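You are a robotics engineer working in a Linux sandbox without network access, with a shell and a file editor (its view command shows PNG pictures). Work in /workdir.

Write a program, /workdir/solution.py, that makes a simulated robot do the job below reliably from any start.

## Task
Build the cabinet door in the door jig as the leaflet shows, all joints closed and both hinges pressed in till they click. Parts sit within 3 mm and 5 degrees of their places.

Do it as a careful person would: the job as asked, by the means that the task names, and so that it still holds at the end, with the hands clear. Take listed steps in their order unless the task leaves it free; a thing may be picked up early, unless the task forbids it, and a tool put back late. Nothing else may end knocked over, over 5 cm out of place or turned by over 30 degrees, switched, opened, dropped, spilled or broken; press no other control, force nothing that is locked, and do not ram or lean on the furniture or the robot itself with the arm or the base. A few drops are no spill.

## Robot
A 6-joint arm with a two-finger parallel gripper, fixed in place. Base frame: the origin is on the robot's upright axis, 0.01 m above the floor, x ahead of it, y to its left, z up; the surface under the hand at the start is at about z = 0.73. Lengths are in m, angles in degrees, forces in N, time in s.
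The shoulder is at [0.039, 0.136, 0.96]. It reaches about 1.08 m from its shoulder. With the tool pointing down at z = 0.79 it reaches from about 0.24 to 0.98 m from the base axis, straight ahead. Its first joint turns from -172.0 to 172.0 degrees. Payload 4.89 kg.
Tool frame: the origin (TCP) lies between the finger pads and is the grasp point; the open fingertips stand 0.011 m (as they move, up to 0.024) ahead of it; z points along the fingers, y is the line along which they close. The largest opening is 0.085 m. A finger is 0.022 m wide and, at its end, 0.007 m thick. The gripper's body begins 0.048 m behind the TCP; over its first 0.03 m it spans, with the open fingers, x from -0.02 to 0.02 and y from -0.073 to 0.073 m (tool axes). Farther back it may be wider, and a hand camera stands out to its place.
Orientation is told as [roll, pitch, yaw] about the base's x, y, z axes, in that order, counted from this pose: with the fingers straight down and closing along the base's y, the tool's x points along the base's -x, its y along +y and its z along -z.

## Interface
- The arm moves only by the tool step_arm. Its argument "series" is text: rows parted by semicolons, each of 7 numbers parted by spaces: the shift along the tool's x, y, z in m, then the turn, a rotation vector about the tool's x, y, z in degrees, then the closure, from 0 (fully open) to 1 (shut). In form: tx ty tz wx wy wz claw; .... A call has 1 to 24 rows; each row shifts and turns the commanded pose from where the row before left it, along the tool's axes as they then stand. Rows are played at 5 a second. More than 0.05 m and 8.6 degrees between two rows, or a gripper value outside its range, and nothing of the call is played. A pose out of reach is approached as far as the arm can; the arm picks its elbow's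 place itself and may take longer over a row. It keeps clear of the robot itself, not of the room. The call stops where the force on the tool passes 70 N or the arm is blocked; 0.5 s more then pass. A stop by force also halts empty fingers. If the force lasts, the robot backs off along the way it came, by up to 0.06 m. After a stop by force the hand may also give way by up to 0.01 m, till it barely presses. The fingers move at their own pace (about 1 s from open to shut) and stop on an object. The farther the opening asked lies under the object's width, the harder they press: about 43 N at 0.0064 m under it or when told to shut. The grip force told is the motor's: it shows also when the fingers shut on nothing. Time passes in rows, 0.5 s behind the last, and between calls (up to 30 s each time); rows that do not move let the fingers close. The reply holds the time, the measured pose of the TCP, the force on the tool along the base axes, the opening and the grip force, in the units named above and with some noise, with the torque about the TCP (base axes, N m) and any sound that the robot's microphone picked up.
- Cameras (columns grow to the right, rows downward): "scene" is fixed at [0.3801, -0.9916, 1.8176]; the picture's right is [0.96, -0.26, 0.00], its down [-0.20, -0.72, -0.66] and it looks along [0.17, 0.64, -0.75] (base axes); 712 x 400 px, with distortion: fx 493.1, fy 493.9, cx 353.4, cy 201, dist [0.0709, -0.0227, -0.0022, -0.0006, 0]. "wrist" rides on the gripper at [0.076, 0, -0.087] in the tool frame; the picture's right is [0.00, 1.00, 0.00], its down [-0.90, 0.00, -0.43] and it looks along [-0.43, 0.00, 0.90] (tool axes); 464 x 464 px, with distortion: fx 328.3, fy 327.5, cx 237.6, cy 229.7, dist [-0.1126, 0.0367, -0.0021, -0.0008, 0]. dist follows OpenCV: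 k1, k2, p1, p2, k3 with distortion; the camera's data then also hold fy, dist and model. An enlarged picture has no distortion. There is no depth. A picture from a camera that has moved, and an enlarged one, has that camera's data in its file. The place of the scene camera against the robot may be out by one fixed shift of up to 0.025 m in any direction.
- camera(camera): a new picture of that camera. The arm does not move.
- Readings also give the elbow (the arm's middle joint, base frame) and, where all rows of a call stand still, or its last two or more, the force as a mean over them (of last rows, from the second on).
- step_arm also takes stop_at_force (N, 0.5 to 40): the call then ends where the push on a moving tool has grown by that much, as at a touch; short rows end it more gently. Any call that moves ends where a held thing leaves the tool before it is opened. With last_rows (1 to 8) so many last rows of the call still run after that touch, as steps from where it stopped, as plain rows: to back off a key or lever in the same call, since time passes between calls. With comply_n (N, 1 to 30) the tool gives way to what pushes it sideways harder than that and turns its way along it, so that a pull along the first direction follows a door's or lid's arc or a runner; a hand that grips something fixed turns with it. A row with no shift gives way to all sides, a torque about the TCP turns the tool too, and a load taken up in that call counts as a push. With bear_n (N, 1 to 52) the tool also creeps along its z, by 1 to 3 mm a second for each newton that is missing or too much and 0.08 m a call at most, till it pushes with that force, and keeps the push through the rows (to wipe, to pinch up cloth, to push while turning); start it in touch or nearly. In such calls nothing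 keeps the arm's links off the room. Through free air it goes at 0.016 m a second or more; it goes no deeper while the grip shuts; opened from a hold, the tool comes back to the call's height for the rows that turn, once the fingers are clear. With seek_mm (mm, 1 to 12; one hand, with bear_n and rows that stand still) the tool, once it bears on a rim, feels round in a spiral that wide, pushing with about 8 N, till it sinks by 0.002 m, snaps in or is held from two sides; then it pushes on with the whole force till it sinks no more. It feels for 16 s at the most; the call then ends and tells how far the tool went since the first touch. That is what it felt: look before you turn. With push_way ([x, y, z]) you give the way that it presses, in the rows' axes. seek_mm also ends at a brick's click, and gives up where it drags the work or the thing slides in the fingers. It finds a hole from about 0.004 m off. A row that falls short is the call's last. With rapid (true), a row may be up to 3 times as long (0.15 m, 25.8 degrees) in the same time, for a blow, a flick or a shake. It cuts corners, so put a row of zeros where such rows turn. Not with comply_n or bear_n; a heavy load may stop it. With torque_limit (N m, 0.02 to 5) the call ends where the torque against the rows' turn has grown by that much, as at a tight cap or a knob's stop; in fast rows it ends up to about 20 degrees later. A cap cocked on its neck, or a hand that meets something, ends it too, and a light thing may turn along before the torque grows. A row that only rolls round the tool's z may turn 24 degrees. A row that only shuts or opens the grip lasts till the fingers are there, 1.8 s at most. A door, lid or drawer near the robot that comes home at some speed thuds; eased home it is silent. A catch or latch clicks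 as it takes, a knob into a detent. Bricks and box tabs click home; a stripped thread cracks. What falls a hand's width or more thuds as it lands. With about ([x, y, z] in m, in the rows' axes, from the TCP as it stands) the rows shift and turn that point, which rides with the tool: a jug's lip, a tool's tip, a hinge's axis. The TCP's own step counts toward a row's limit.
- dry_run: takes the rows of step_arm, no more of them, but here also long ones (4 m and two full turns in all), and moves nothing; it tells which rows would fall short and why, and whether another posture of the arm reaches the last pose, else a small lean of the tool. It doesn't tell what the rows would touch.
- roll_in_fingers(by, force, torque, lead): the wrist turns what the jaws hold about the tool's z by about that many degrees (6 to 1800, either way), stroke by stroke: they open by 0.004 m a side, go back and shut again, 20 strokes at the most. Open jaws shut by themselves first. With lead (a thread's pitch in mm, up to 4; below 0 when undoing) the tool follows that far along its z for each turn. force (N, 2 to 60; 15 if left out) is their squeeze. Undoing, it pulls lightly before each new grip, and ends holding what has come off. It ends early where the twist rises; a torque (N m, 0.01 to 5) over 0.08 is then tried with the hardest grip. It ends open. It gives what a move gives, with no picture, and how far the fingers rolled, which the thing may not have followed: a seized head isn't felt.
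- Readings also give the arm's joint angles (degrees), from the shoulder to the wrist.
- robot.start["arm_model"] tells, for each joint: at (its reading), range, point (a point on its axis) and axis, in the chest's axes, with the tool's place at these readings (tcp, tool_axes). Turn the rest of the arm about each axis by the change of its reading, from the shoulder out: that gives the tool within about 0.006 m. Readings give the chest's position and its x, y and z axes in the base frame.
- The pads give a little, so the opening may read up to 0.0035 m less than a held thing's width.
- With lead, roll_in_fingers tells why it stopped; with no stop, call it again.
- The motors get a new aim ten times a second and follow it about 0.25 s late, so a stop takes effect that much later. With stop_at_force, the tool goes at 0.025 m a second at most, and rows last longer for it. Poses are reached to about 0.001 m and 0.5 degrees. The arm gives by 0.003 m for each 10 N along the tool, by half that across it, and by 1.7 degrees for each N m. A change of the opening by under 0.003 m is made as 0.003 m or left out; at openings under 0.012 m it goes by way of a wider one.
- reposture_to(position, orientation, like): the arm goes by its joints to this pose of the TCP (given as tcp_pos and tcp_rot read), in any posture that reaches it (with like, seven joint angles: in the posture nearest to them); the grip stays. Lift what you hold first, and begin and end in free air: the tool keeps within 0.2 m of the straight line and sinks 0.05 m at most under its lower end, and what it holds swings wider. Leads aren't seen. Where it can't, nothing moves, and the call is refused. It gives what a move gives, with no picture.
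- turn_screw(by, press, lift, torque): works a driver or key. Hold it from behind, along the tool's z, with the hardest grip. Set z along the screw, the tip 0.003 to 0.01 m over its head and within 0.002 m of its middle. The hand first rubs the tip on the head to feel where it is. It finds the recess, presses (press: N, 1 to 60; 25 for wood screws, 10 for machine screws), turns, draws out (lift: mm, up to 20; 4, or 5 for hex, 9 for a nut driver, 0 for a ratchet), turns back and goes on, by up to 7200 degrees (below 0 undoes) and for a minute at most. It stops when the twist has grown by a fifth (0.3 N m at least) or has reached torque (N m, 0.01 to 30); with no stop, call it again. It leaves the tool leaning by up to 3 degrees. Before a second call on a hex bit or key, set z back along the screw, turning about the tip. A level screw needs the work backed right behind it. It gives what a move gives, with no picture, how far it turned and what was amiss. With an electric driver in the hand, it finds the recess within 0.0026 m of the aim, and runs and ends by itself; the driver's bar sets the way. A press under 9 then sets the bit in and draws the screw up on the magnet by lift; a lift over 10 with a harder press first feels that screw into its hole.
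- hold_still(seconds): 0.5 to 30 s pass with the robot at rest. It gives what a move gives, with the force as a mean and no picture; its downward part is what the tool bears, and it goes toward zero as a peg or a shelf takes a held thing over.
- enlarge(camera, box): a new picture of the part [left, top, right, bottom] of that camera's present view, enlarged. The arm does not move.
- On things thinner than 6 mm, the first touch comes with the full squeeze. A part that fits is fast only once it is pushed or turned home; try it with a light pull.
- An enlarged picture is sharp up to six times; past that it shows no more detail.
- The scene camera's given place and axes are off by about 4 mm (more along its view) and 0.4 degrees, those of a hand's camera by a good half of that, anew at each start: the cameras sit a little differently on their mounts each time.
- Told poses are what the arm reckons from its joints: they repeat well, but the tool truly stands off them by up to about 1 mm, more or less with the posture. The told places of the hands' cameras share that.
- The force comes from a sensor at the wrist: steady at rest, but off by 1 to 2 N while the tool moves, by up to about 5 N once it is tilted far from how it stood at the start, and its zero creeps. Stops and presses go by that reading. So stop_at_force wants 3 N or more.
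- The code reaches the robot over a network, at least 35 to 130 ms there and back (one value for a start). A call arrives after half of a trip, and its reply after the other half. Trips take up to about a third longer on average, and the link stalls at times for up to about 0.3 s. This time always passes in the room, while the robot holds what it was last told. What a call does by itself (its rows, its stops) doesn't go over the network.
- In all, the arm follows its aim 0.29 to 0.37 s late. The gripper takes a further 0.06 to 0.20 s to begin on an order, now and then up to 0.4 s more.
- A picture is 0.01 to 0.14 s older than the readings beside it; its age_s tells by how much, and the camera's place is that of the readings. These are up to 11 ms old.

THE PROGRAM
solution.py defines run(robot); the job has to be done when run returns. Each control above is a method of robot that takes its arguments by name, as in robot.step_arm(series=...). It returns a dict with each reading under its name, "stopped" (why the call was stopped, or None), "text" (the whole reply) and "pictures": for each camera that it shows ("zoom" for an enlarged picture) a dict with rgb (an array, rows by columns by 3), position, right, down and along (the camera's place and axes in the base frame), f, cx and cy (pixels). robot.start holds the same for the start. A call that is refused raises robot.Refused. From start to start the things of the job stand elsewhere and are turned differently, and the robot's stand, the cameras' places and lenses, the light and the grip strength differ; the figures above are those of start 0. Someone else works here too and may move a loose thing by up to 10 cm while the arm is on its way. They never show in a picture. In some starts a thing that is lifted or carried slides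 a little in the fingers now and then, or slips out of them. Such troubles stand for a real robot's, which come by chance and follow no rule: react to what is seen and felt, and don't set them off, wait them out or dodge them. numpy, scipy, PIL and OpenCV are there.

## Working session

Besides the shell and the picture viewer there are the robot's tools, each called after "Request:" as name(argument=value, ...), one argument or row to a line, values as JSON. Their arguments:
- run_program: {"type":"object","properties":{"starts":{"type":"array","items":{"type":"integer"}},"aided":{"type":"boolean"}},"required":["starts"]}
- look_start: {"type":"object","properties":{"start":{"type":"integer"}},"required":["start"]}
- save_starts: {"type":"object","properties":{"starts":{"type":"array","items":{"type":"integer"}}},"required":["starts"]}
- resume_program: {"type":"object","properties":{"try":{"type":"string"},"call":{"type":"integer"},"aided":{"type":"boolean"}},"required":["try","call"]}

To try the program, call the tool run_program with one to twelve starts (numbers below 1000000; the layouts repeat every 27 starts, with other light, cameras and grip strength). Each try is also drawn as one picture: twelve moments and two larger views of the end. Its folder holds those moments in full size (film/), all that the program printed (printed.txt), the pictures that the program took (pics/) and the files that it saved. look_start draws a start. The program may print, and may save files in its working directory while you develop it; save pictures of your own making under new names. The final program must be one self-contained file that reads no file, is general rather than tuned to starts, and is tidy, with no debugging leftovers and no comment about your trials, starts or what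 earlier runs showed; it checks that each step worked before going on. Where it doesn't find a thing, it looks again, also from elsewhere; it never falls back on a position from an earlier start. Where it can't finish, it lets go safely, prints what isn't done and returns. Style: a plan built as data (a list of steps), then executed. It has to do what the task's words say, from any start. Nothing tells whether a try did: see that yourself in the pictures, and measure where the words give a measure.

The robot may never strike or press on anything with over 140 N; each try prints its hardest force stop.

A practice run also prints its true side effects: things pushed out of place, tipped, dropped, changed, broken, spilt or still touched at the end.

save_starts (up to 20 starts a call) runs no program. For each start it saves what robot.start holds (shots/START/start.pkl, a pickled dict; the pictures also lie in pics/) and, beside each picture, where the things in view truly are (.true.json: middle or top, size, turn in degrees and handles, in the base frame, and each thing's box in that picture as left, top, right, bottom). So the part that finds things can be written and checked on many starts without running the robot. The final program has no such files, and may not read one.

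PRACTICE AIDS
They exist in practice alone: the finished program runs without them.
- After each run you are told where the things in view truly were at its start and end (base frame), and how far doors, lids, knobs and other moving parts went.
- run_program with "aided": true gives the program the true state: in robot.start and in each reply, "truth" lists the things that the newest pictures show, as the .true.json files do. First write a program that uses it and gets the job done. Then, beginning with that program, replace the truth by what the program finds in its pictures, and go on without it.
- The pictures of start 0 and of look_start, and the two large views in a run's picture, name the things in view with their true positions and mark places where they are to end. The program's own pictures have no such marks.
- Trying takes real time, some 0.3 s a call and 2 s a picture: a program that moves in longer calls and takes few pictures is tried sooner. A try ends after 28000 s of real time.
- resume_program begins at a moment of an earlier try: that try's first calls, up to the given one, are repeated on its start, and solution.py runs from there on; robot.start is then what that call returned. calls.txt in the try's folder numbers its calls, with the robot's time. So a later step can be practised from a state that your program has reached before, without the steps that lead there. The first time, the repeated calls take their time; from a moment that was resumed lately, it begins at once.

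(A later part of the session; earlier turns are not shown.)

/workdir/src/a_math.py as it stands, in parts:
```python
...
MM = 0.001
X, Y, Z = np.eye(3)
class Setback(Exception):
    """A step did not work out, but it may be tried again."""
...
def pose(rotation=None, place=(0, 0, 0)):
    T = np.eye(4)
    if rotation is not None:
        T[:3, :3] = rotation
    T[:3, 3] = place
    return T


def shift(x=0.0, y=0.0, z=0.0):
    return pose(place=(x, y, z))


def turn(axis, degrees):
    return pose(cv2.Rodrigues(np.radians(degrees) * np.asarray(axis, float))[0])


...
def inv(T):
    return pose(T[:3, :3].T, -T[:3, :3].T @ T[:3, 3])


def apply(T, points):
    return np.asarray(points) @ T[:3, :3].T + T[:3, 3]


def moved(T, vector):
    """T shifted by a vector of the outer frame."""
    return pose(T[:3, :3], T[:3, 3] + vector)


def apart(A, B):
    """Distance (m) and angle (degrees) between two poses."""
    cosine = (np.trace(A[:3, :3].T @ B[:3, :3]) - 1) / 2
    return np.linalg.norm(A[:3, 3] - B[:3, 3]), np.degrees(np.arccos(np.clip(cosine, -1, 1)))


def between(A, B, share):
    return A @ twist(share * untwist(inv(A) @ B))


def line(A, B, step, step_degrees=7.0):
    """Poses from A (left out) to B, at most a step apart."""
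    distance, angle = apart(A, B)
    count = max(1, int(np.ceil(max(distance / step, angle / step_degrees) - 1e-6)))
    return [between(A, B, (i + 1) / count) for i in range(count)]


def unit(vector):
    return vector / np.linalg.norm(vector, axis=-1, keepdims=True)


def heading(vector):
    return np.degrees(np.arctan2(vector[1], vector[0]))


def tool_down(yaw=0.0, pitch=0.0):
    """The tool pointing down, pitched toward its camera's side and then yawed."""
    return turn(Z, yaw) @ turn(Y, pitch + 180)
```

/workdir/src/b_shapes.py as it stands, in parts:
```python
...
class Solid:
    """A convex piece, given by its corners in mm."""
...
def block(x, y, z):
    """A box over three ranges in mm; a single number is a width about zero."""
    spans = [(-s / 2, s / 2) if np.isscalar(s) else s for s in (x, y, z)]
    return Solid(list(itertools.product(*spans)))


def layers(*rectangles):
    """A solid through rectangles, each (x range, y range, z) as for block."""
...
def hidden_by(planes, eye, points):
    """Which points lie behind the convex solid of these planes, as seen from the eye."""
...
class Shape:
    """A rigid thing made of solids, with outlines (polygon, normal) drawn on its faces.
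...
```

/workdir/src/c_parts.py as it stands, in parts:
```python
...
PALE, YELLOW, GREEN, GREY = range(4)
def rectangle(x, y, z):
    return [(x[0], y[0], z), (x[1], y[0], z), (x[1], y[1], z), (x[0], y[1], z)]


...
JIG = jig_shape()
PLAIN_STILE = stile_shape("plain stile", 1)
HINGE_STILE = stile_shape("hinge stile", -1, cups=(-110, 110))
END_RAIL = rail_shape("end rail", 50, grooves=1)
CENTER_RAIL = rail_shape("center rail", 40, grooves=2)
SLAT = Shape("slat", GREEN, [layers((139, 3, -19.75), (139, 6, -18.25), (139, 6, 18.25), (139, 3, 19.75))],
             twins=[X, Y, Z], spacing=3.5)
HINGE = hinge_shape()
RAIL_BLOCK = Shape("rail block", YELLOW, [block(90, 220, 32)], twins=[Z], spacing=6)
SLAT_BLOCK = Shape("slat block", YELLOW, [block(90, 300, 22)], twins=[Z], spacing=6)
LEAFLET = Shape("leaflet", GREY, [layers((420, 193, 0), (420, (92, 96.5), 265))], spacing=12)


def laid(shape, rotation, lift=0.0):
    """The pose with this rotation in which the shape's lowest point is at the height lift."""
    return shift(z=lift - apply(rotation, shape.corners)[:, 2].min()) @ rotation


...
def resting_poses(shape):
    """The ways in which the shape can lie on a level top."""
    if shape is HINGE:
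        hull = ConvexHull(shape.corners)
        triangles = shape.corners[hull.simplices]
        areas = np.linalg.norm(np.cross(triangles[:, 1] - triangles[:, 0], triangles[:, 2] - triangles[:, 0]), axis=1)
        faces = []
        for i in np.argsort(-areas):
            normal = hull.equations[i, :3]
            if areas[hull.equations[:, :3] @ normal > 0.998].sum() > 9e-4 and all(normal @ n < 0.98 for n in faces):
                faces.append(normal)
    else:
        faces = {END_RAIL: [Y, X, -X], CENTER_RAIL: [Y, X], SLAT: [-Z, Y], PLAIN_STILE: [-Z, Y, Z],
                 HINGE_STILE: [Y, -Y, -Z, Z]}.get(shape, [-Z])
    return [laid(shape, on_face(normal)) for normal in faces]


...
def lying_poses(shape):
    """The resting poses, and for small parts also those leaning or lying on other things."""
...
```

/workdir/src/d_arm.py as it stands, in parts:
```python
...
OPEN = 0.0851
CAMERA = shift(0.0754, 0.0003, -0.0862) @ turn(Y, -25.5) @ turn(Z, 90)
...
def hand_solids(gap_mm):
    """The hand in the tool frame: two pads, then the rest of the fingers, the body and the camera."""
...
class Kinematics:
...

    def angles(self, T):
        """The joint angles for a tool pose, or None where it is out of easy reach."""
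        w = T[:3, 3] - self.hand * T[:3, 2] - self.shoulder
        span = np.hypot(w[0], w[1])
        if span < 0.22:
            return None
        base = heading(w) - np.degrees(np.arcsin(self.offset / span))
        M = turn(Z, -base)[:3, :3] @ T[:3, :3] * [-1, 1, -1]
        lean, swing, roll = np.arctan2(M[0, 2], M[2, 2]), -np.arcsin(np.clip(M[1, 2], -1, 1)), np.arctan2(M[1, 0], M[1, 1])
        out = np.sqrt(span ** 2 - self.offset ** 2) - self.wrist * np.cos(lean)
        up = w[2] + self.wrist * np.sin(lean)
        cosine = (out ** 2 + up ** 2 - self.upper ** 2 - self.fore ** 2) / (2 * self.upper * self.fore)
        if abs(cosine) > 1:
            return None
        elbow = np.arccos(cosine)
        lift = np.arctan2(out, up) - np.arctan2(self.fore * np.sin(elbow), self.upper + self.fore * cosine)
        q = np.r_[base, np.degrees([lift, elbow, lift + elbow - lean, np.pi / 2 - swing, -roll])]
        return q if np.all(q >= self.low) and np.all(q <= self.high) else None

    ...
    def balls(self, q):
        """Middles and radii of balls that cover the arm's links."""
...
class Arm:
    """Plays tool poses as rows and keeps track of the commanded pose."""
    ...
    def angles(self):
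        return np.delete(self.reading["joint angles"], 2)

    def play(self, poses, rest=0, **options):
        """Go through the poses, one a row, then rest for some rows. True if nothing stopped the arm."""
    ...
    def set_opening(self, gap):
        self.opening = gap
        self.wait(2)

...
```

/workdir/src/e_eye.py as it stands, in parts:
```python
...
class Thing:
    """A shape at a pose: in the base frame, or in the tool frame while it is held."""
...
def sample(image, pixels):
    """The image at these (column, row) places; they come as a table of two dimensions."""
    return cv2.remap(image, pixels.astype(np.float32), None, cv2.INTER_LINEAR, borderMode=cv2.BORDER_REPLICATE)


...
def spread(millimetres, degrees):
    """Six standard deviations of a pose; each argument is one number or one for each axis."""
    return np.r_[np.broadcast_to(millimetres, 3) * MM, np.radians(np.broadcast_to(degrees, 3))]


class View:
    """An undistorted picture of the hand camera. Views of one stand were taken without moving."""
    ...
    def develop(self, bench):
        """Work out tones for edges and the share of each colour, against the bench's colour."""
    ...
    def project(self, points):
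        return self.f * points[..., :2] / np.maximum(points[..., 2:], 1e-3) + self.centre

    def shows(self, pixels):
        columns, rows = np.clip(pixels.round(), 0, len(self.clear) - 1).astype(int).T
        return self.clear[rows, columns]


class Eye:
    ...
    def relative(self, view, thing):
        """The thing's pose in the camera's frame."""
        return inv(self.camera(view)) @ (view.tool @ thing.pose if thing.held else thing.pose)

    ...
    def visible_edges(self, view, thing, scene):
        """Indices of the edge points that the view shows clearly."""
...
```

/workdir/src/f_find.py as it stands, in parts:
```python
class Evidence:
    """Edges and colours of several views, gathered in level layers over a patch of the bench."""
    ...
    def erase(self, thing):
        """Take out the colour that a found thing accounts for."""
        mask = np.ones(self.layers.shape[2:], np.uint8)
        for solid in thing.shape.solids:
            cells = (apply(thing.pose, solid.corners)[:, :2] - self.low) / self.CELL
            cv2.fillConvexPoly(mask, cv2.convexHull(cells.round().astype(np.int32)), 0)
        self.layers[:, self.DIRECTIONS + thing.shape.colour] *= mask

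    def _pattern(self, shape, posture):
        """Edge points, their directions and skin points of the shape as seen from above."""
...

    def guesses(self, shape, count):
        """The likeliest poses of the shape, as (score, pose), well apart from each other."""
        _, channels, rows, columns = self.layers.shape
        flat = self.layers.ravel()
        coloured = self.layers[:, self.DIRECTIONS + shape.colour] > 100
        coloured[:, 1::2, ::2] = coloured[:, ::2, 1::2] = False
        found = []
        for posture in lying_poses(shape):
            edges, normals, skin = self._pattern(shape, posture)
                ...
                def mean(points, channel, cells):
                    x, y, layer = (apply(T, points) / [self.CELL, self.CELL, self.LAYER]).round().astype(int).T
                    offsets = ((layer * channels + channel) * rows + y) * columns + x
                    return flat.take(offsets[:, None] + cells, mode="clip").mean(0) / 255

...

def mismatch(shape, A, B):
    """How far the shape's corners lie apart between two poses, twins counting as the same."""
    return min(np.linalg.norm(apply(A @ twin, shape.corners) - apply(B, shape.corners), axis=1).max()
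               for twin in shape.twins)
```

```bash
cd /workdir; python3 - <<'E'
s=open('src/c_parts.py').read()
s=s.replace('''LEAFLET = Shape("leaflet", GREY, [layers((420, 193, 0), (420, (92, 96.5), 265))], spacing=12)
''','''RACK_SLOTS = [shift(0, (36 * i - 126) * MM, 18.75 * MM) for i in range(8)]
SLAT_ROW = Shape("row of slats", GREEN, [Solid(apply(slot, SLAT.corners) / MM) for slot in RACK_SLOTS],
                 twins=[Z], spacing=6)
LEAFLET = Shape("leaflet", GREY, [block(420, 326, 3)], spacing=12)
''')
s=s.replace('''    if shape is HINGE:
        hull''','''    if shape is LEAFLET:
        return [laid(shape, turn(X, 54))]
    if shape is SLAT_ROW:
        return resting_poses(SLAT_BLOCK)
    if shape is HINGE:
        hull''')
i=s.index("        hull = ConvexHull(shape.corners)"); j=s.index("    else:\n        faces = {END")
s=s[:i]+'''        planes = ConvexHull(shape.corners).equations[:, :3]
        rough = [(0, -0.28, -0.96), Y, (0, -0.05, 1), (0.68, -0.1, 0.72), (-0.68, -0.1, 0.72)]
        faces = [planes[(planes @ normal).argmax()] for normal in rough]
'''+s[j:]
open('src/c_parts.py','w').write(s)
s=open('src/f_find.py').read()
i=s.index("    def guesses("); j=s.index("def mismatch")
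s=s[:i]+'''    def _mean(self, points, channel, cells):
        """For each cell, the mean evidence at these points about it."""
        _, channels, rows, columns = self.layers.shape
        x, y, layer = (points / [self.CELL, self.CELL, self.LAYER]).round().astype(int).T
        offsets = ((layer * channels + channel) * rows + y) * columns + x
        return self.layers.ravel().take(offsets[:, None] + cells, mode="clip").mean(0) / 255

    def guesses(self, shape, count, postures=None, yaws=(0, 360)):
        """The likeliest poses of the shape, well apart from each other."""
        columns, colour = self.size[0], self.DIRECTIONS + shape.colour
        found = []
        for posture in postures or lying_poses(shape):
            edges, normals, skin = self._pattern(shape, posture)
            anchor = skin[np.linalg.norm(skin - skin.mean(0), axis=1).argmin()]
            coloured = (self.layers[round(anchor[2] / self.LAYER), colour] > 100).astype(np.uint8)
            cells = np.flatnonzero(cv2.dilate(coloured, None, iterations=12))
            cells = cells[(cells // columns + cells % columns) % 2 == 0]
            for yaw in np.arange(*yaws, min(7, np.degrees(2 * self.CELL / shape.radius))):
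                T = turn(Z, yaw) @ shift(-anchor[0], -anchor[1])
                turned_edges, turned_skin = apply(T, edges), apply(T, skin)
                direction = ((normals + yaw) / 180 * self.DIRECTIONS).round().astype(int) % self.DIRECTIONS
                likely = cells[self._mean(turned_skin[::3], colour, cells) > 0.2]
                likely = likely[np.argsort(-self._mean(turned_edges[::4], direction[::4], likely))[:300]]
                scores = self._mean(turned_edges, direction, likely) * np.sqrt(self._mean(turned_skin, colour, likely))
                for i in np.argsort(-scores)[:6]:
                    place = self.low + np.array([likely[i] % columns, likely[i] // columns]) * self.CELL
                    found.append((scores[i], shift(*place, self.level) @ T @ posture))
        kept = []
        for _, T in sorted(found, key=lambda item: -item[0])[:1200]:
            rivals = [other for other in kept if np.linalg.norm(apply(T, shape.middle) - apply(other, shape.middle)) < 0.03]
            if len(kept) < count and len(rivals) < 4 and all(mismatch(shape, T, other) > 10 * MM for other in rivals):
                kept.append(T)
        return kept


'''+s[j:]
open('src/f_find.py','w').write(s)
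E
cat > src/g_room.py <<'E'
# ---------------------------------------------------------------- keeping clear

Boxes = namedtuple("Boxes", "middles axes halves")


def boxes(*placed):
    """The boxes round the solids of each (solids, pose)."""
    rows = [(apply(T, solid.middle), T[:3, :3], solid.half) for solids, T in placed for solid in solids]
    return Boxes(*map(np.array, zip(*rows)))


def carried(group, T):
    return Boxes(apply(T, group.middles), T[:3, :3] @ group.axes, group.halves)


def boxes_of(thing, place=None):
    return boxes((thing.shape.solids, thing.pose if place is None else place))


@functools.lru_cache(maxsize=None)
def hand_boxes(gap_mm):
    return boxes((hand_solids(gap_mm), np.eye(4)))


def ball_gaps(middles, radii, group):
    """The distance from each ball to each box."""
    local = np.einsum("abi,bij->abj", middles[:, None] - group.middles, group.axes)
    return np.linalg.norm(np.maximum(np.abs(local) - group.halves, 0), axis=2) - radii[:, None]


def box_gap(first, second, enough=0.05):
    """The least distance between two groups of boxes, up to enough; below zero where they overlap."""
    i, j = np.nonzero(ball_gaps(first.middles, np.linalg.norm(first.halves, axis=1), second) < enough)
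    if not len(i):
        return enough
    A, B = first.axes[i].transpose(0, 2, 1), second.axes[j].transpose(0, 2, 1)
    axes = unit(np.concatenate([A, B, np.cross(A[:, :, None], B[:, None]).reshape(-1, 9, 3) + 1e-9], axis=1))
    gaps = np.abs(axes @ (first.middles[i] - second.middles[j])[..., None])
    gaps -= np.abs(axes @ first.axes[i]) @ first.halves[i, :, None] + np.abs(axes @ second.axes[j]) @ second.halves[j, :, None]
    return min(enough, gaps.max(1).min())


class Room:
    """Tells how far the robot, with what it holds, keeps from the bench and the things on it."""

    def __init__(self, kinematics, level, things):
        self.kinematics = kinematics
        self.things = boxes(*[(thing.shape.solids, thing.pose) for thing in things]) if things else None
        top = Boxes(np.array([[1.3, 0, level - 0.5]]), np.eye(3)[None], np.array([[1, 2, 0.5]]))
        self.all = Boxes(*map(np.concatenate, zip(top, self.things))) if things else top

    def clearance(self, tool, gap, load=None):
        """Below zero where the pose is out of reach or touches. The load is boxes in the tool frame."""
        q = self.kinematics.angles(tool)
        if q is None:
            return -1.0
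        middles, radii = self.kinematics.balls(q)
        hand = carried(hand_boxes(round(gap / MM)), tool)
        gaps = [ball_gaps(middles, radii, self.all).min() - 5 * MM, box_gap(hand, self.all),
                ball_gaps(middles[:10], radii[:10], hand).min()]
        if load is not None:
            load = carried(load, tool)
            gaps += [box_gap(load, self.all), ball_gaps(middles, radii, load).min()]
        return min(gaps)

    def passes(self, poses, gap, load, margin):
        return all(self.clearance(T, gap, load) >= margin for T in poses)

    def swing(self, A, B):
        """Poses from A to B with all joints turning evenly, or None."""
        start, end = self.kinematics.angles(A, slack=5), self.kinematics.angles(B)
        if start is None or end is None:
            return None
        fine = [self.kinematics.tool(q) for q in np.linspace(start, end, int(np.abs(end - start).max()) + 2)[1:-1]]
        poses = [A]
        for T, following in zip(fine, fine[1:] + [B]):
            distance, angle = apart(poses[-1], following)
            if distance > 0.042 or angle > 7:
                poses.append(T)
        return poses[1:] + [B]

    def route(self, start, goal, gap, load):
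        """Poses of a free way from start to goal, or None."""
        margin = np.clip(min(self.clearance(T, gap, load) for T in (start, goal)) - 2 * MM, 1 * MM, 0.025)

        def raised(T):
            inward = -unit(T[:3, 3] * [1, 1, 0])
            ways = [[T] + line(T, moved(T, up * Z + back * inward), 0.04)
                    for up, back in ((0.07, 0), (0.15, 0), (0.05, 0.1), (0.15, 0.12), (0.25, 0), (0.25, 0.08),
                                     (0.33, 0.05), (0.3, 0.2), (0.1, 0.22))]
            least = min(margin, self.clearance(T, gap, load))
            return [[T]] + [way for way in ways if self.passes(way[1:], gap, load, max(least, -0.01))]

        def stops(A, B):
            yield []
            dice = np.random.default_rng(0)
            ends = self.kinematics.angles(A, slack=5), self.kinematics.angles(B)
            for _ in range(8 if all(q is not None for q in ends) else 0):
                yield [self.kinematics.tool(np.mean(ends, 0) + dice.normal([0, -20, 10, 0, 0, 0], [20, 12, 15, 25, 10, 40]))]

        pairs = sorted(itertools.product(raised(start), raised(goal)), key=lambda pair: len(pair[0]) + len(pair[1]))
        searches = [(out, home, stops(out[-1], home[-1])) for out, home in pairs]
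        for _ in range(9):
            for out, home, choices in searches:
                corners = [out[-1], *next(choices, []), home[-1]]
                legs = [self.swing(a, b) for a, b in zip(corners, corners[1:])]
                if all(leg and self.passes(leg[::3] + leg[1::3] + leg[2::3], gap, load, margin) for leg in legs):
                    way = out + [T for leg in legs for T in leg] + home[-2::-1]
                    halves = [between(a, b, share) for a, b in zip(way, way[1:]) for share in (0.33, 0.67)]
                    if self.passes(halves[2:], gap, load, margin / 2):
                        return way[1:]
        return None


E
python3 - <<'E'
s=open('/workdir/src/d_arm.py').read()
s=s.replace("def angles(self, T):","def angles(self, T, slack=0):").replace("np.all(q >= self.low) and np.all(q <= self.high)","np.all(q >= self.low - slack) and np.all(q <= self.high + slack)")
open('/workdir/src/d_arm.py','w').write(s)
E
cat > src/h_bench.py <<'E'
# ---------------------------------------------------------------- the bench

COARSE = (8, 7, 6, 5, 4, 3, 2.5, 2, 1.5)
FINE = (3, 2.5, 2, 1.5, 1, 0.8, 0.6, 0.5)
BENCH_AREA = (0.33, -0.9), (1.25, 0.72)
SWEEP = [((0.5, y, 1.18), 0, 12) for y in (0.36, 0.1, -0.16, -0.42)] + [((0.66, y, 1.14), 0, 4) for y in (-0.4, -0.15, 0.1, 0.33)]
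WIDER_SWEEP = [((0.62, 0.42, 1.12), 35, -8), ((0.74, 0.18, 1.13), 10, -6), ((0.74, -0.2, 1.13), -10, -6),
               ((0.62, -0.45, 1.12), -35, -8), ((0.45, -0.55, 1.15), -70, 0)]


def believable(shape):
    """The likeness from which a thing counts as seen."""
    return {HINGE: 0.42, JIG: 0.3, LEAFLET: 0.15, SLAT_BLOCK: 0.15, SLAT: 0.42}.get(shape, 0.5)


class Bench:
    """What stands where, and the looking and travelling that keep this knowledge fresh."""

    def __init__(self, robot):
        self.robot, self.arm, self.eye = robot, Arm(robot), Eye()
        self.things, self.level = [], 0.8
        self.tint = self.jig = self.area = None
        self.stands = itertools.count()

    def all(self, *shapes):
        return [thing for thing in self.things if thing.shape in shapes]

    def loose(self, *shapes):
        return [thing for thing in self.all(*shapes) if thing.seat is None]

    @property
    def held(self):
        return next((thing for thing in self.things if thing.held), None)

    def room(self, without=(), extra=()):
        things = [thing for thing in self.things if not thing.held and thing not in without]
        return Room(self.arm.kinematics, self.level, things + list(extra))

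    def travel(self, goal):
        load = boxes_of(self.held) if self.held else None
        way = self.room().route(self.arm.aim, goal, self.arm.gap, load)
        if way is None:
            raise Setback("there is no free way for the arm")
        if load is not None:
            before = ([self.arm.aim] + way)[-2]
            way = [between(self.arm.aim, way[0], 0.35), *way[:-1], between(before, goal, 0.65), goal]
        if not self.arm.play(way, rest=2):
            raise Setback(f"the arm was stopped on its way ({self.arm.reading['stopped']})")

    # ---- pictures

    def snap(self, *subjects, whole=True):
        """Views from where the arm stands: the whole picture, and one enlarged on each set of points."""
        frames = [[0, 0, 464, 464]] if whole else []
        lens = self.robot.start["pictures"]["wrist"]
        for points in subjects:
            local = apply(inv(self.arm.at @ CAMERA @ self.eye.mount), points)
            flat = np.clip(local[:, :2] / np.maximum(local[:, 2:], 0.02), -0.8, 0.8)
            square = (flat ** 2).sum(1, keepdims=True)
            pixels = lens["f"] * flat * (1 + lens["dist"][0] * square + lens["dist"][1] * square ** 2) + (lens["cx"], lens["cy"])
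            half = np.clip(np.ptp(pixels, axis=0).max() / 2 + 14, 40, 232)
            middle = np.clip((pixels.min(0) + pixels.max(0)) / 2, half, 464 - half)
            if half < 190 or not frames:
                frames.append([int(v) for v in (*(middle - half), *(middle + half))])
        stand = next(self.stands)
        views = [View(self.robot.enlarge(camera="wrist", box=frame)["pictures"]["zoom"], self.arm.gap, stand) for frame in frames]
        for view in views if self.tint is not None else ():
            view.develop(self.tint)
        return views

    def sweep(self, stands):
        self.arm.opening = OPEN
        views = []
        for place, yaw, pitch in stands:
            tool = moved(tool_down(yaw, pitch), place) @ shift(*-CAMERA[:3, 3])
            if self.room().clearance(tool, OPEN) > 0.01:
                self.travel(tool)
                views += self.snap()
        return views

    def stands_for(self, thing, count, distance, sides=()):
        """Tool poses that show the thing from well apart, if possible also from the given sides."""
        room, options = self.room(), []
        marks = apply(thing.pose, thing.shape.skin[::len(thing.shape.skin) // 30 + 1])
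        others = [(inv(other.pose), other) for other in self.things
                  if other is not thing and np.linalg.norm(other.middle - thing.middle) < other.shape.radius + distance]
        for yaw, pitch in itertools.product(range(-150, 151, 30), (22, 5, -15)):
            for reach in (distance, distance + 0.08, distance + 0.16):
                camera = tool_down(yaw, pitch) @ CAMERA
                ray = unit(camera[:3, 2] - 0.2 * camera[:3, 1])
                eye = thing.middle - reach * ray
                tool = pose(camera[:3, :3], eye) @ inv(CAMERA)
                if room.clearance(tool, OPEN) > 0.02:
                    hidden = np.zeros(len(marks), bool)
                    for back, other in others:
                        for solid in other.shape.solids:
                            hidden |= hidden_by(solid.planes, apply(back, eye), apply(back, marks))
                    options.append((tool, ray, 2 * hidden.mean() + 2 * (reach - distance), self.arm.kinematics.angles(tool)))
                    break
        chosen, rays, q = [], [], self.arm.angles
        for side in [*sides, *[np.zeros(3)] * count][:min(count, len(options))]:
            def cost(option):
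                parted = min([np.linalg.norm(option[1] - ray) for ray in rays], default=0)
                return option[2] + 2 * option[1] @ side - 2 * min(parted, 0.75) + np.abs(option[3] - q).max() / 250
            tool, ray, _, q = options.pop(min(range(len(options)), key=lambda i: cost(options[i])))
            chosen.append(tool)
            rays.append(ray)
        return chosen

    def look_at(self, thing, count=2, distance=0.25, sides=(), enlarged=True):
        stands, views = self.stands_for(thing, count, distance, sides), []
        while stands:
            turns = [np.abs(self.arm.kinematics.angles(tool) - self.arm.angles).max() for tool in stands]
            self.travel(stands.pop(int(np.argmin(turns))))
            if self.arm.gap < OPEN - 2 * MM:
                self.arm.set_opening(OPEN)
            views += self.snap(*[apply(thing.pose, thing.shape.corners)] * enlarged)
        return views

    # ---- finding

    def fitted(self, shape, place, views, reaches=COARSE, instead=None):
        """A thing fitted from this pose and its likeness, which is nil where no thing could lie so."""
        thing, scene = Thing(shape, place), [other for other in self.things if other is not instead]
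        views = [view for view in views if view.shows(view.project(apply(self.eye.relative(view, thing), shape.skin))).any()]
        self.eye.fit([thing], views, scene, reaches)
        sunk = -box_gap(boxes_of(thing), self.room(without=[instead, *self.all(LEAFLET)]).all)
        possible = -6 * MM < sunk < (12 if shape in (HINGE, LEAFLET) else 4) * MM
        return thing, self.eye.likeness(thing, views, scene) * possible

    def likeliest(self, evidence, views, shapes, count=8, **search):
        """The thing of these shapes that the views bear out best, or None."""
        tried = [self.fitted(shape, T, views) for shape in shapes for T in evidence.guesses(shape, count, **search)]
        thing, likeness = max(tried, key=lambda pair: pair[1], default=(None, 0))
        return thing if thing and likeness > believable(thing.shape) else None

    def evidence(self, views, low=BENCH_AREA[0], high=BENCH_AREA[1]):
        evidence = Evidence(self.eye, views, low, high, self.level)
        for thing in self.things:
            if thing.seat is None or thing.shape is PLAIN_STILE:
                evidence.erase(thing)
        return evidence

    def find_level(self, views):
        """The bench's height, from the hinge stile that lies flat on it."""
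        postures = [shift(z=lift) @ resting_poses(HINGE_STILE)[0] for lift in np.arange(0, 0.07, Evidence.LAYER)]
        tried = [Thing(HINGE_STILE, T) for T in Evidence(self.eye, views, *BENCH_AREA, 0.705, 17).guesses(HINGE_STILE, 8, postures)]
        for stile in tried:
            self.eye.fit([stile], views, [], COARSE)
        if not tried:
            raise Setback("the bench was not found")
        self.level = max(tried, key=lambda stile: self.eye.likeness(stile, views, [])).middle[2] - 9.5 * MM

    def find_missing(self, views):
        """Add what the views show of the things not found yet. Returns the shapes still missing."""
        def missing():
            return [shape for shape, count in KIT.items() if len(self.all(shape)) < count]

        evidence = self.evidence(views)
        upright = {"count": 4}
        searches = [([shape], dict(upright, postures=resting_poses(shape)[:1]))
                    for shape in (HINGE_STILE, PLAIN_STILE, RAIL_BLOCK, SLAT_ROW)]
        searches += [([LEAFLET], dict(upright, yaws=(-135, -45)))] + [([END_RAIL, CENTER_RAIL], {})] * 3
        searches += [([JIG], upright)] + [([HINGE], {"count": 14})] * 2
        for shapes, search in searches:
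            wanted = [shape for shape in shapes if (SLAT_BLOCK if shape is SLAT_ROW else shape) in missing()]
            thing = self.likeliest(evidence, views, wanted, **search)
            if thing and thing.shape is SLAT_ROW:
                self.things += [Thing(SLAT_BLOCK, thing.pose)] + [Thing(SLAT, thing.pose @ slot) for slot in RACK_SLOTS]
            elif thing:
                self.things.append(thing)
                evidence.erase(thing)
        return missing()

    def orient_jig(self, views):
        """Turn the jig's frame so that its label, which marks the hinge side, lies toward -Y."""
        strip = np.array([(x, y, 0) for x in range(-62, 63, 4) for y in (-40, -28)]) * MM

        def whiteness(T):
            shares = [np.zeros(5)]
            for view in views:
                pixels = view.project(apply(inv(self.eye.camera(view)) @ T, strip))
                shares.append(sample(view.colours, pixels[None])[0, view.shows(pixels), GREY])
            return np.concatenate(shares).mean()

        self.jig.pose = max((self.jig.pose, self.jig.pose @ turn(Z, 180)), key=whiteness)

    def calibrate(self, views):
        """Learn the camera's seat and the bench's height from the large things, seen from all round."""
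        large = self.all(JIG, PLAIN_STILE, HINGE_STILE, RAIL_BLOCK)
        self.eye.fit(large, views, self.things, COARSE + FINE[3:], learn_mount=True)
        feet = [2 * thing.middle[2] - np.sort(apply(thing.pose, thing.shape.corners)[:, 2])[-4:].mean()
                for thing in large if thing is not self.jig]
        self.level = float(np.median(feet))
        self.jig.pose = shift(*self.jig.pose[:2, 3], self.level + 12 * MM) @ turn(Z, heading(self.jig.pose[:3, 0]))
        self.eye.fit([self.jig], views, self.things, FINE, {self.jig: spread((2, 2, 0.05), (0.01, 0.01, 1))})
        for thing in self.all(END_RAIL, CENTER_RAIL, HINGE):
            self.eye.fit([thing], views, self.things, COARSE[3:])
        slats = self.all(SLAT)
        self.eye.fit(slats, views, self.things, COARSE[3:], {slat: spread((4, 2, 2), 0.3) for slat in slats})

    def survey(self):
        """Find the jig and every part."""
        self.things, self.level = [], 0.8
        views = self.sweep(SWEEP)
        self.tint = np.median(np.vstack([view.rgb[view.clear][::7] for view in views[4:]]), axis=0)
        for view in views:
            view.develop(self.tint)
        self.find_level(views)
        if self.find_missing(views):
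            views += self.sweep(WIDER_SWEEP)
            missing = [shape.name for shape in self.find_missing(views) if shape not in (LEAFLET, RAIL_BLOCK)]
            if missing:
                raise Setback("not found: " + ", ".join(missing))
        self.jig, = self.all(JIG)
        along = self.jig.pose[:3, 0]
        ends = [apply(self.jig.pose, block((end * 70, end * 220), (-110, 45), (0, 30)).corners) for end in (1, -1)]
        for tool in sorted(self.stands_for(self.jig, 5, 0.34, (along, -along, X)), key=lambda T: self.arm.kinematics.angles(T)[5]):
            self.travel(tool)
            views += self.snap(*ends)
        self.orient_jig(views)
        self.calibrate(views)
        corners = np.vstack([apply(thing.pose, thing.shape.corners) for thing in self.things])
        self.area = ConvexHull(corners[corners[:, 2] < self.level + 0.02, :2]).equations


E
cat >> src/c_parts.py <<'E'
KIT = {JIG: 1, PLAIN_STILE: 1, HINGE_STILE: 1, END_RAIL: 2, CENTER_RAIL: 1, HINGE: 2,
       SLAT_BLOCK: 1, RAIL_BLOCK: 1, LEAFLET: 1}


E
cat > dev_tools.py <<'E'
# ---- development only
import pickle, time, traceback
from PIL import Image, ImageDraw
_T0=time.time(); _LOG=open('log.txt','w',buffering=1); _TRUTH={}; _VIEWS=[]; _N=[0]
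def log(*a): print(f'[{_N[0]} {time.time()-_T0:.0f}s]',*a,file=_LOG)
def fmt(T):
    e=Rotation.from_matrix(T[:3,:3]).as_rotvec(degrees=True); return f'{np.round(T[:3,3]*1e3,1).tolist()} {np.round(e,2).tolist()}'
class Spy:
    def __init__(s,r): s._r=r; s.start=r.start; s.Refused=r.Refused
    def __getattr__(s,n):
        f=getattr(s._r,n)
        def g(**k):
            _N[0]+=1; r=f(**k)
            for t in r.get('truth') or []: _TRUTH[(t['name'],tuple(np.round(t['centre'],2)))]=t
            extra=[l for l in r['text'].split('\n') if not l.startswith(('time','tcp_','ft_','wrist_t','finger_gap','grip_f','joint','elbow','chest','mean','force')) and 'times; it has' not in l]
            if extra: log('   !',' | '.join(e[:110] for e in extra),r.get('ft_force'),r.get('finger_gap'))
            return r
        return g
def draw(eye,v,things,k=2):
    im=Image.fromarray(v.rgb).resize((464*k,464*k),Image.BICUBIC); dr=ImageDraw.Draw(im)
    for t in things:
        c=eye.visible_edges(v,t,things)
        for u in (v.project(apply(eye.relative(v,t),t.shape.points[c]))+.5)*k: dr.rectangle([u[0]-1,u[1]-1,u[0],u[1]],fill=(255,0,0) if t.held else (0,255,255))
    return im
def versus(b):
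    for t in b.things:
        n={'slat':'door slat','leaflet':'door leaflet'}.get(t.shape.name,t.shape.name)
        c=[x for x in _TRUTH.values() if x['name']==n]
        if c:
            x=min(c,key=lambda x:np.linalg.norm(t.middle-x['centre'])); log('  vs',n,((t.middle-x['centre'])*1e3).round(1),x['tilt'])
_snap=Bench.snap
def snap(s,*a,**k):
    vs=_snap(s,*a,**k)
    for i,v in enumerate(vs): v.call=_N[0]-len(vs)+1+i; _VIEWS.append(dict(call=v.call,rgb=v.rgb,f=v.f,centre=v.centre,told=v.told,stand=v.stand,gap=s.arm.gap))
    return vs
Bench.snap=snap
def state(b): return dict(things=[(t.shape.name,t.pose,t.held,t.seat) for t in b.things],level=b.level,tint=b.tint,area=b.area,mount=b.eye.mount,aim=b.arm.aim,opening=b.arm.opening,lens={k:v for k,v in b.robot.start['pictures']['wrist'].items() if k!='rgb'},model=b.robot.start['arm_model'])
E
cat > dev_survey.py <<'E'
def run(robot):
    b=Bench(Spy(robot))
    try: b.survey(); versus(b); log(fmt(b.eye.mount),b.level,fmt(b.jig.pose))
    except Exception: log(traceback.format_exc()); print('ERR')
    pickle.dump(dict(views=_VIEWS,start=robot.start,truth=_TRUTH,state=state(b)),open('survey.pkl','wb'))
E
cat > t/f2.py <<'E'
import pickle,glob,sys,time,os
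for f in sorted(glob.glob('src/[a-h]*.py')): exec(open(f).read())
exec(open('dev_tools.py').read()); _LOG=sys.stdout
class R: pass
for s in map(int,sys.argv[1:]):
    d=pickle.load(open(f'runs/008_start{s}/survey.pkl','rb')); r=R(); r.start=d['start']
    V=[View(v['pic'],v['gap'],i) for i,v in enumerate(d['views'])]
    b=Bench(r); b.tint=np.median(np.vstack([v.rgb[v.clear][::7] for v in V[4:8]]),0)
    for v in V: v.develop(b.tint)
    _TRUTH={(t['name'],tuple(t['centre'])):t for v in d['views'] for t in v['truth']}
    b.find_level(V[:8]); l0=b.level; m=b.find_missing(V[:8])
    b.jig,=b.all(JIG); b.orient_jig(V); b.calibrate(V)
    log(s,round(l0,4),round(b.level,4),[x.name for x in m],fmt(b.eye.mount),fmt(b.jig.pose))
    o=[]
    for t in b.things:
        n={'slat':'door slat','leaflet':'door leaflet'}.get(t.shape.name,t.shape.name); c=[x for x in _TRUTH.values() if x['name']==n]
        e=min([np.linalg.norm(t.middle-x['centre']) for x in c],default=0); o.append(f'{t.shape.name[:6]} {b.eye.likeness(t,V[:8],b.things):.2f}/{e*1e3:.1f}')
    print('   ',', '.join(o))
E
python3 t/f2.py 0 1 4 5 7 11
```

```text
[0 22s] 0 0.7301 0.7305 ['center rail', 'slat block'] [-1.4, -0.3, -2.0] [0.06, 0.05, 0.01] [758.2, -105.7, 742.4] [-0.0, 0.0, -87.3]
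    hinge  0.79/5.4, plain  0.99/1.2, rail b 0.91/0.7, leafle 0.90/16.9, end ra 0.96/0.1, end ra 0.94/1.8, door j 0.66/0.0, cup hi 0.81/2.6, cup hi 0.79/1.7
[0 46s] 1 0.7299 0.7298 [] [1.0, 1.2, -2.3] [0.1, 0.29, -0.09] [756.3, -48.4, 741.7] [-0.0, 0.0, -84.54]
    hinge  0.82/0.8, plain  0.99/0.3, rail b 0.93/0.7, slat b 0.04/10.4, slat 0.46/15.8, slat 0.59/12.9, slat 0.71/10.8, slat 0.57/15.0, slat 0.55/9.2, slat 0.56/11.2, slat 0.67/7.2, slat 0.82/1.3, leafle 0.57/0.0, end ra 0.91/2.6, end ra 0.86/153.4, center 0.53/289.5, door j 0.82/0.0, cup hi 0.56/9.6, cup hi 0.77/2.0
[0 66s] 4 0.7379 0.7355 [] [0.7, 0.1, 3.6] [-0.09, -0.05, -0.08] [806.7, -189.7, 747.4] [-0.0, 0.0, -93.33]
    hinge  0.75/1.2, plain  0.97/0.5, rail b 0.93/0.6, slat b 0.00/5.0, slat 0.78/2.5, slat 0.76/2.9, slat 0.77/3.0, slat 0.74/2.8, slat 0.66/4.0, slat 0.83/1.8, slat 0.82/9.7, slat 0.71/12.1, leafle 0.82/0.0, end ra 0.95/0.9, end ra 0.93/1.5, center 0.91/0.4, door j 0.47/0.0, cup hi 0.76/1.5, cup hi 0.76/2.5
[0 86s] 5 0.7316 0.7327 [] [2.4, -0.2, -1.5] [-0.02, -0.21, -0.16] [826.5, -105.3, 744.6] [-0.0, 0.0, -89.49]
    hinge  0.85/0.7, plain  0.75/1.5, rail b 0.91/2.0, slat b 0.01/8.5, slat 0.58/13.7, slat 0.73/10.1, slat 0.68/7.9, slat 0.64/8.6, slat 0.71/5.2, slat 0.63/9.1, slat 0.83/2.5, slat 0.88/2.2, leafle 0.83/0.0, end ra 0.95/1.6, center 0.91/1.6, end ra 0.87/2.0, door j 0.49/0.0, cup hi 0.80/2.9, cup hi 0.81/2.0
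[0 104s] 7 0.7402 0.7433 [] [-1.2, -0.1, -3.7] [-0.01, -0.18, -0.14] [854.0, -54.2, 755.2] [-0.0, 0.01, -86.25]
    hinge  0.84/1.3, plain  0.67/1.9, rail b 0.93/2.2, slat b 0.06/8.9, slat 0.84/5.2, slat 0.79/5.6, slat 0.60/5.8, slat 0.83/4.1, slat 0.70/8.7, slat 0.90/3.9, slat 0.66/9.4, slat 0.51/12.0, leafle 0.65/10.4, center 0.97/1.8, end ra 0.96/2.2, end ra 0.85/2.1, door j 0.48/0.0, cup hi 0.75/3.1, cup hi 0.43/218.6Traceback (most recent call last):
  File "/workdir/t/f2.py", line 12, in <module>
    b.jig,=b.all(JIG); b.orient_jig(V); b.calibrate(V)
    ^^^^^^
ValueError: not enough values to unpack (expected 1, got 0)
```

```bash
cd /workdir && ls -la . src t runs | head -100
```

```text
.:
total 68
drwxr-xr-x  8 agent agent  4096 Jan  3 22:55 .
drwxr-xr-x 22 root  root   4096 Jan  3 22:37 ..
-rw-r--r--  1 agent agent   288 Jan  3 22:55 dev_survey.py
-rw-r--r--  1 agent agent  2228 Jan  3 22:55 dev_tools.py
-rw-r--r--  1 agent agent  2061 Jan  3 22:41 ex_base.py
-rw-r--r--  1 agent agent     0 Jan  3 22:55 log.txt
-rw-r--r--  1 agent agent   515 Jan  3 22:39 mont.py
drwxr-xr-x  2 agent agent  4096 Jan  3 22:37 pics
drwxr-xr-x 14 agent agent  4096 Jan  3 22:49 runs
drwxr-xr-x 14 agent agent  4096 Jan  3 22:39 shots
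-rw-r--r--  1 agent agent 14856 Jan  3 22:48 solution.py
drwxr-xr-x  2 agent agent  4096 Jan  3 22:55 src
drwxr-xr-x  3 agent agent  4096 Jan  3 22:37 start0
drwxr-xr-x  2 agent agent  4096 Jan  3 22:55 t

runs:
total 56
drwxr-xr-x 14 agent agent 4096 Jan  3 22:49 .
drwxr-xr-x  8 agent agent 4096 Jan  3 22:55 ..
drwxr-xr-x  4 agent agent 4096 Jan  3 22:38 001_start0
drwxr-xr-x  4 agent agent 4096 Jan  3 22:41 003_start0
drwxr-xr-x  4 agent agent 4096 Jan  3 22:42 004_start0
drwxr-xr-x  4 agent agent 4096 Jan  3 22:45 005_start0
drwxr-xr-x  4 agent agent 4096 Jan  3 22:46 006_start0
drwxr-xr-x  4 agent agent 4096 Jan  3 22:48 007_start0
drwxr-xr-x  4 agent agent 4096 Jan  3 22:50 008_start0
drwxr-xr-x  4 agent agent 4096 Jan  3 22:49 008_start1
drwxr-xr-x  4 agent agent 4096 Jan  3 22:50 008_start11
drwxr-xr-x  4 agent agent 4096 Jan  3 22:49 008_start4
drwxr-xr-x  4 agent agent 4096 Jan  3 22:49 008_start5
drwxr-xr-x  4 agent agent 4096 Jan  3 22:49 008_start7

src:
total 76
drwxr-xr-x 2 agent agent  4096 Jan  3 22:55 .
drwxr-xr-x 8 agent agent  4096 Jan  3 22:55 ..
-rw-r--r-- 1 agent agent  2568 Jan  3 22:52 a_math.py
-rw-r--r-- 1 agent agent  5814 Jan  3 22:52 b_shapes.py
-rw-r--r-- 1 agent agent  5222 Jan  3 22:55 c_parts.py
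-rw-r--r-- 1 agent agent  7692 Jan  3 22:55 d_arm.py
-rw-r--r-- 1 agent agent 10792 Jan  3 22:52 e_eye.py
-rw-r--r-- 1 agent agent  6089 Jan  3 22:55 f_find.py
-rw-r--r-- 1 agent agent  5542 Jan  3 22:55 g_room.py
-rw-r--r-- 1 agent agent 12250 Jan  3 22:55 h_bench.py

t:
total 8080
drwxr-xr-x 2 agent agent    4096 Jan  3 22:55 .
drwxr-xr-x 8 agent agent    4096 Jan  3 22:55 ..
-rw-r--r-- 1 agent agent 1851312 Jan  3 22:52 a.png
-rw-r--r-- 1 agent agent 1425732 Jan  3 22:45 b.png
-rw-r--r-- 1 agent agent 3105503 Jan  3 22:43 c.png
-rw-r--r-- 1 agent agent    5294 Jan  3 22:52 dims.py
-rw-r--r-- 1 agent agent    1159 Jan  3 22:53 f1.py
-rw-r--r-- 1 agent agent    1120 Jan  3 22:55 f2.py
-rw-r--r-- 1 agent agent    2509 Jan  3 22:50 m1.py
-rw-r--r-- 1 agent agent    1607 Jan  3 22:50 m2.py
-rw-r--r-- 1 agent agent    1393 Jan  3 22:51 m3.py
-rw-r--r-- 1 agent agent  338780 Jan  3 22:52 o0.png
-rw-r--r-- 1 agent agent  334957 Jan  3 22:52 o1.png
-rw-r--r-- 1 agent agent  288253 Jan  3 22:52 o2.png
-rw-r--r-- 1 agent agent  313955 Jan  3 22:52 o3.png
-rw-r--r-- 1 agent agent  292035 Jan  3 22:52 o4.png
-rw-r--r-- 1 agent agent  269598 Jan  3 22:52 o5.png
```

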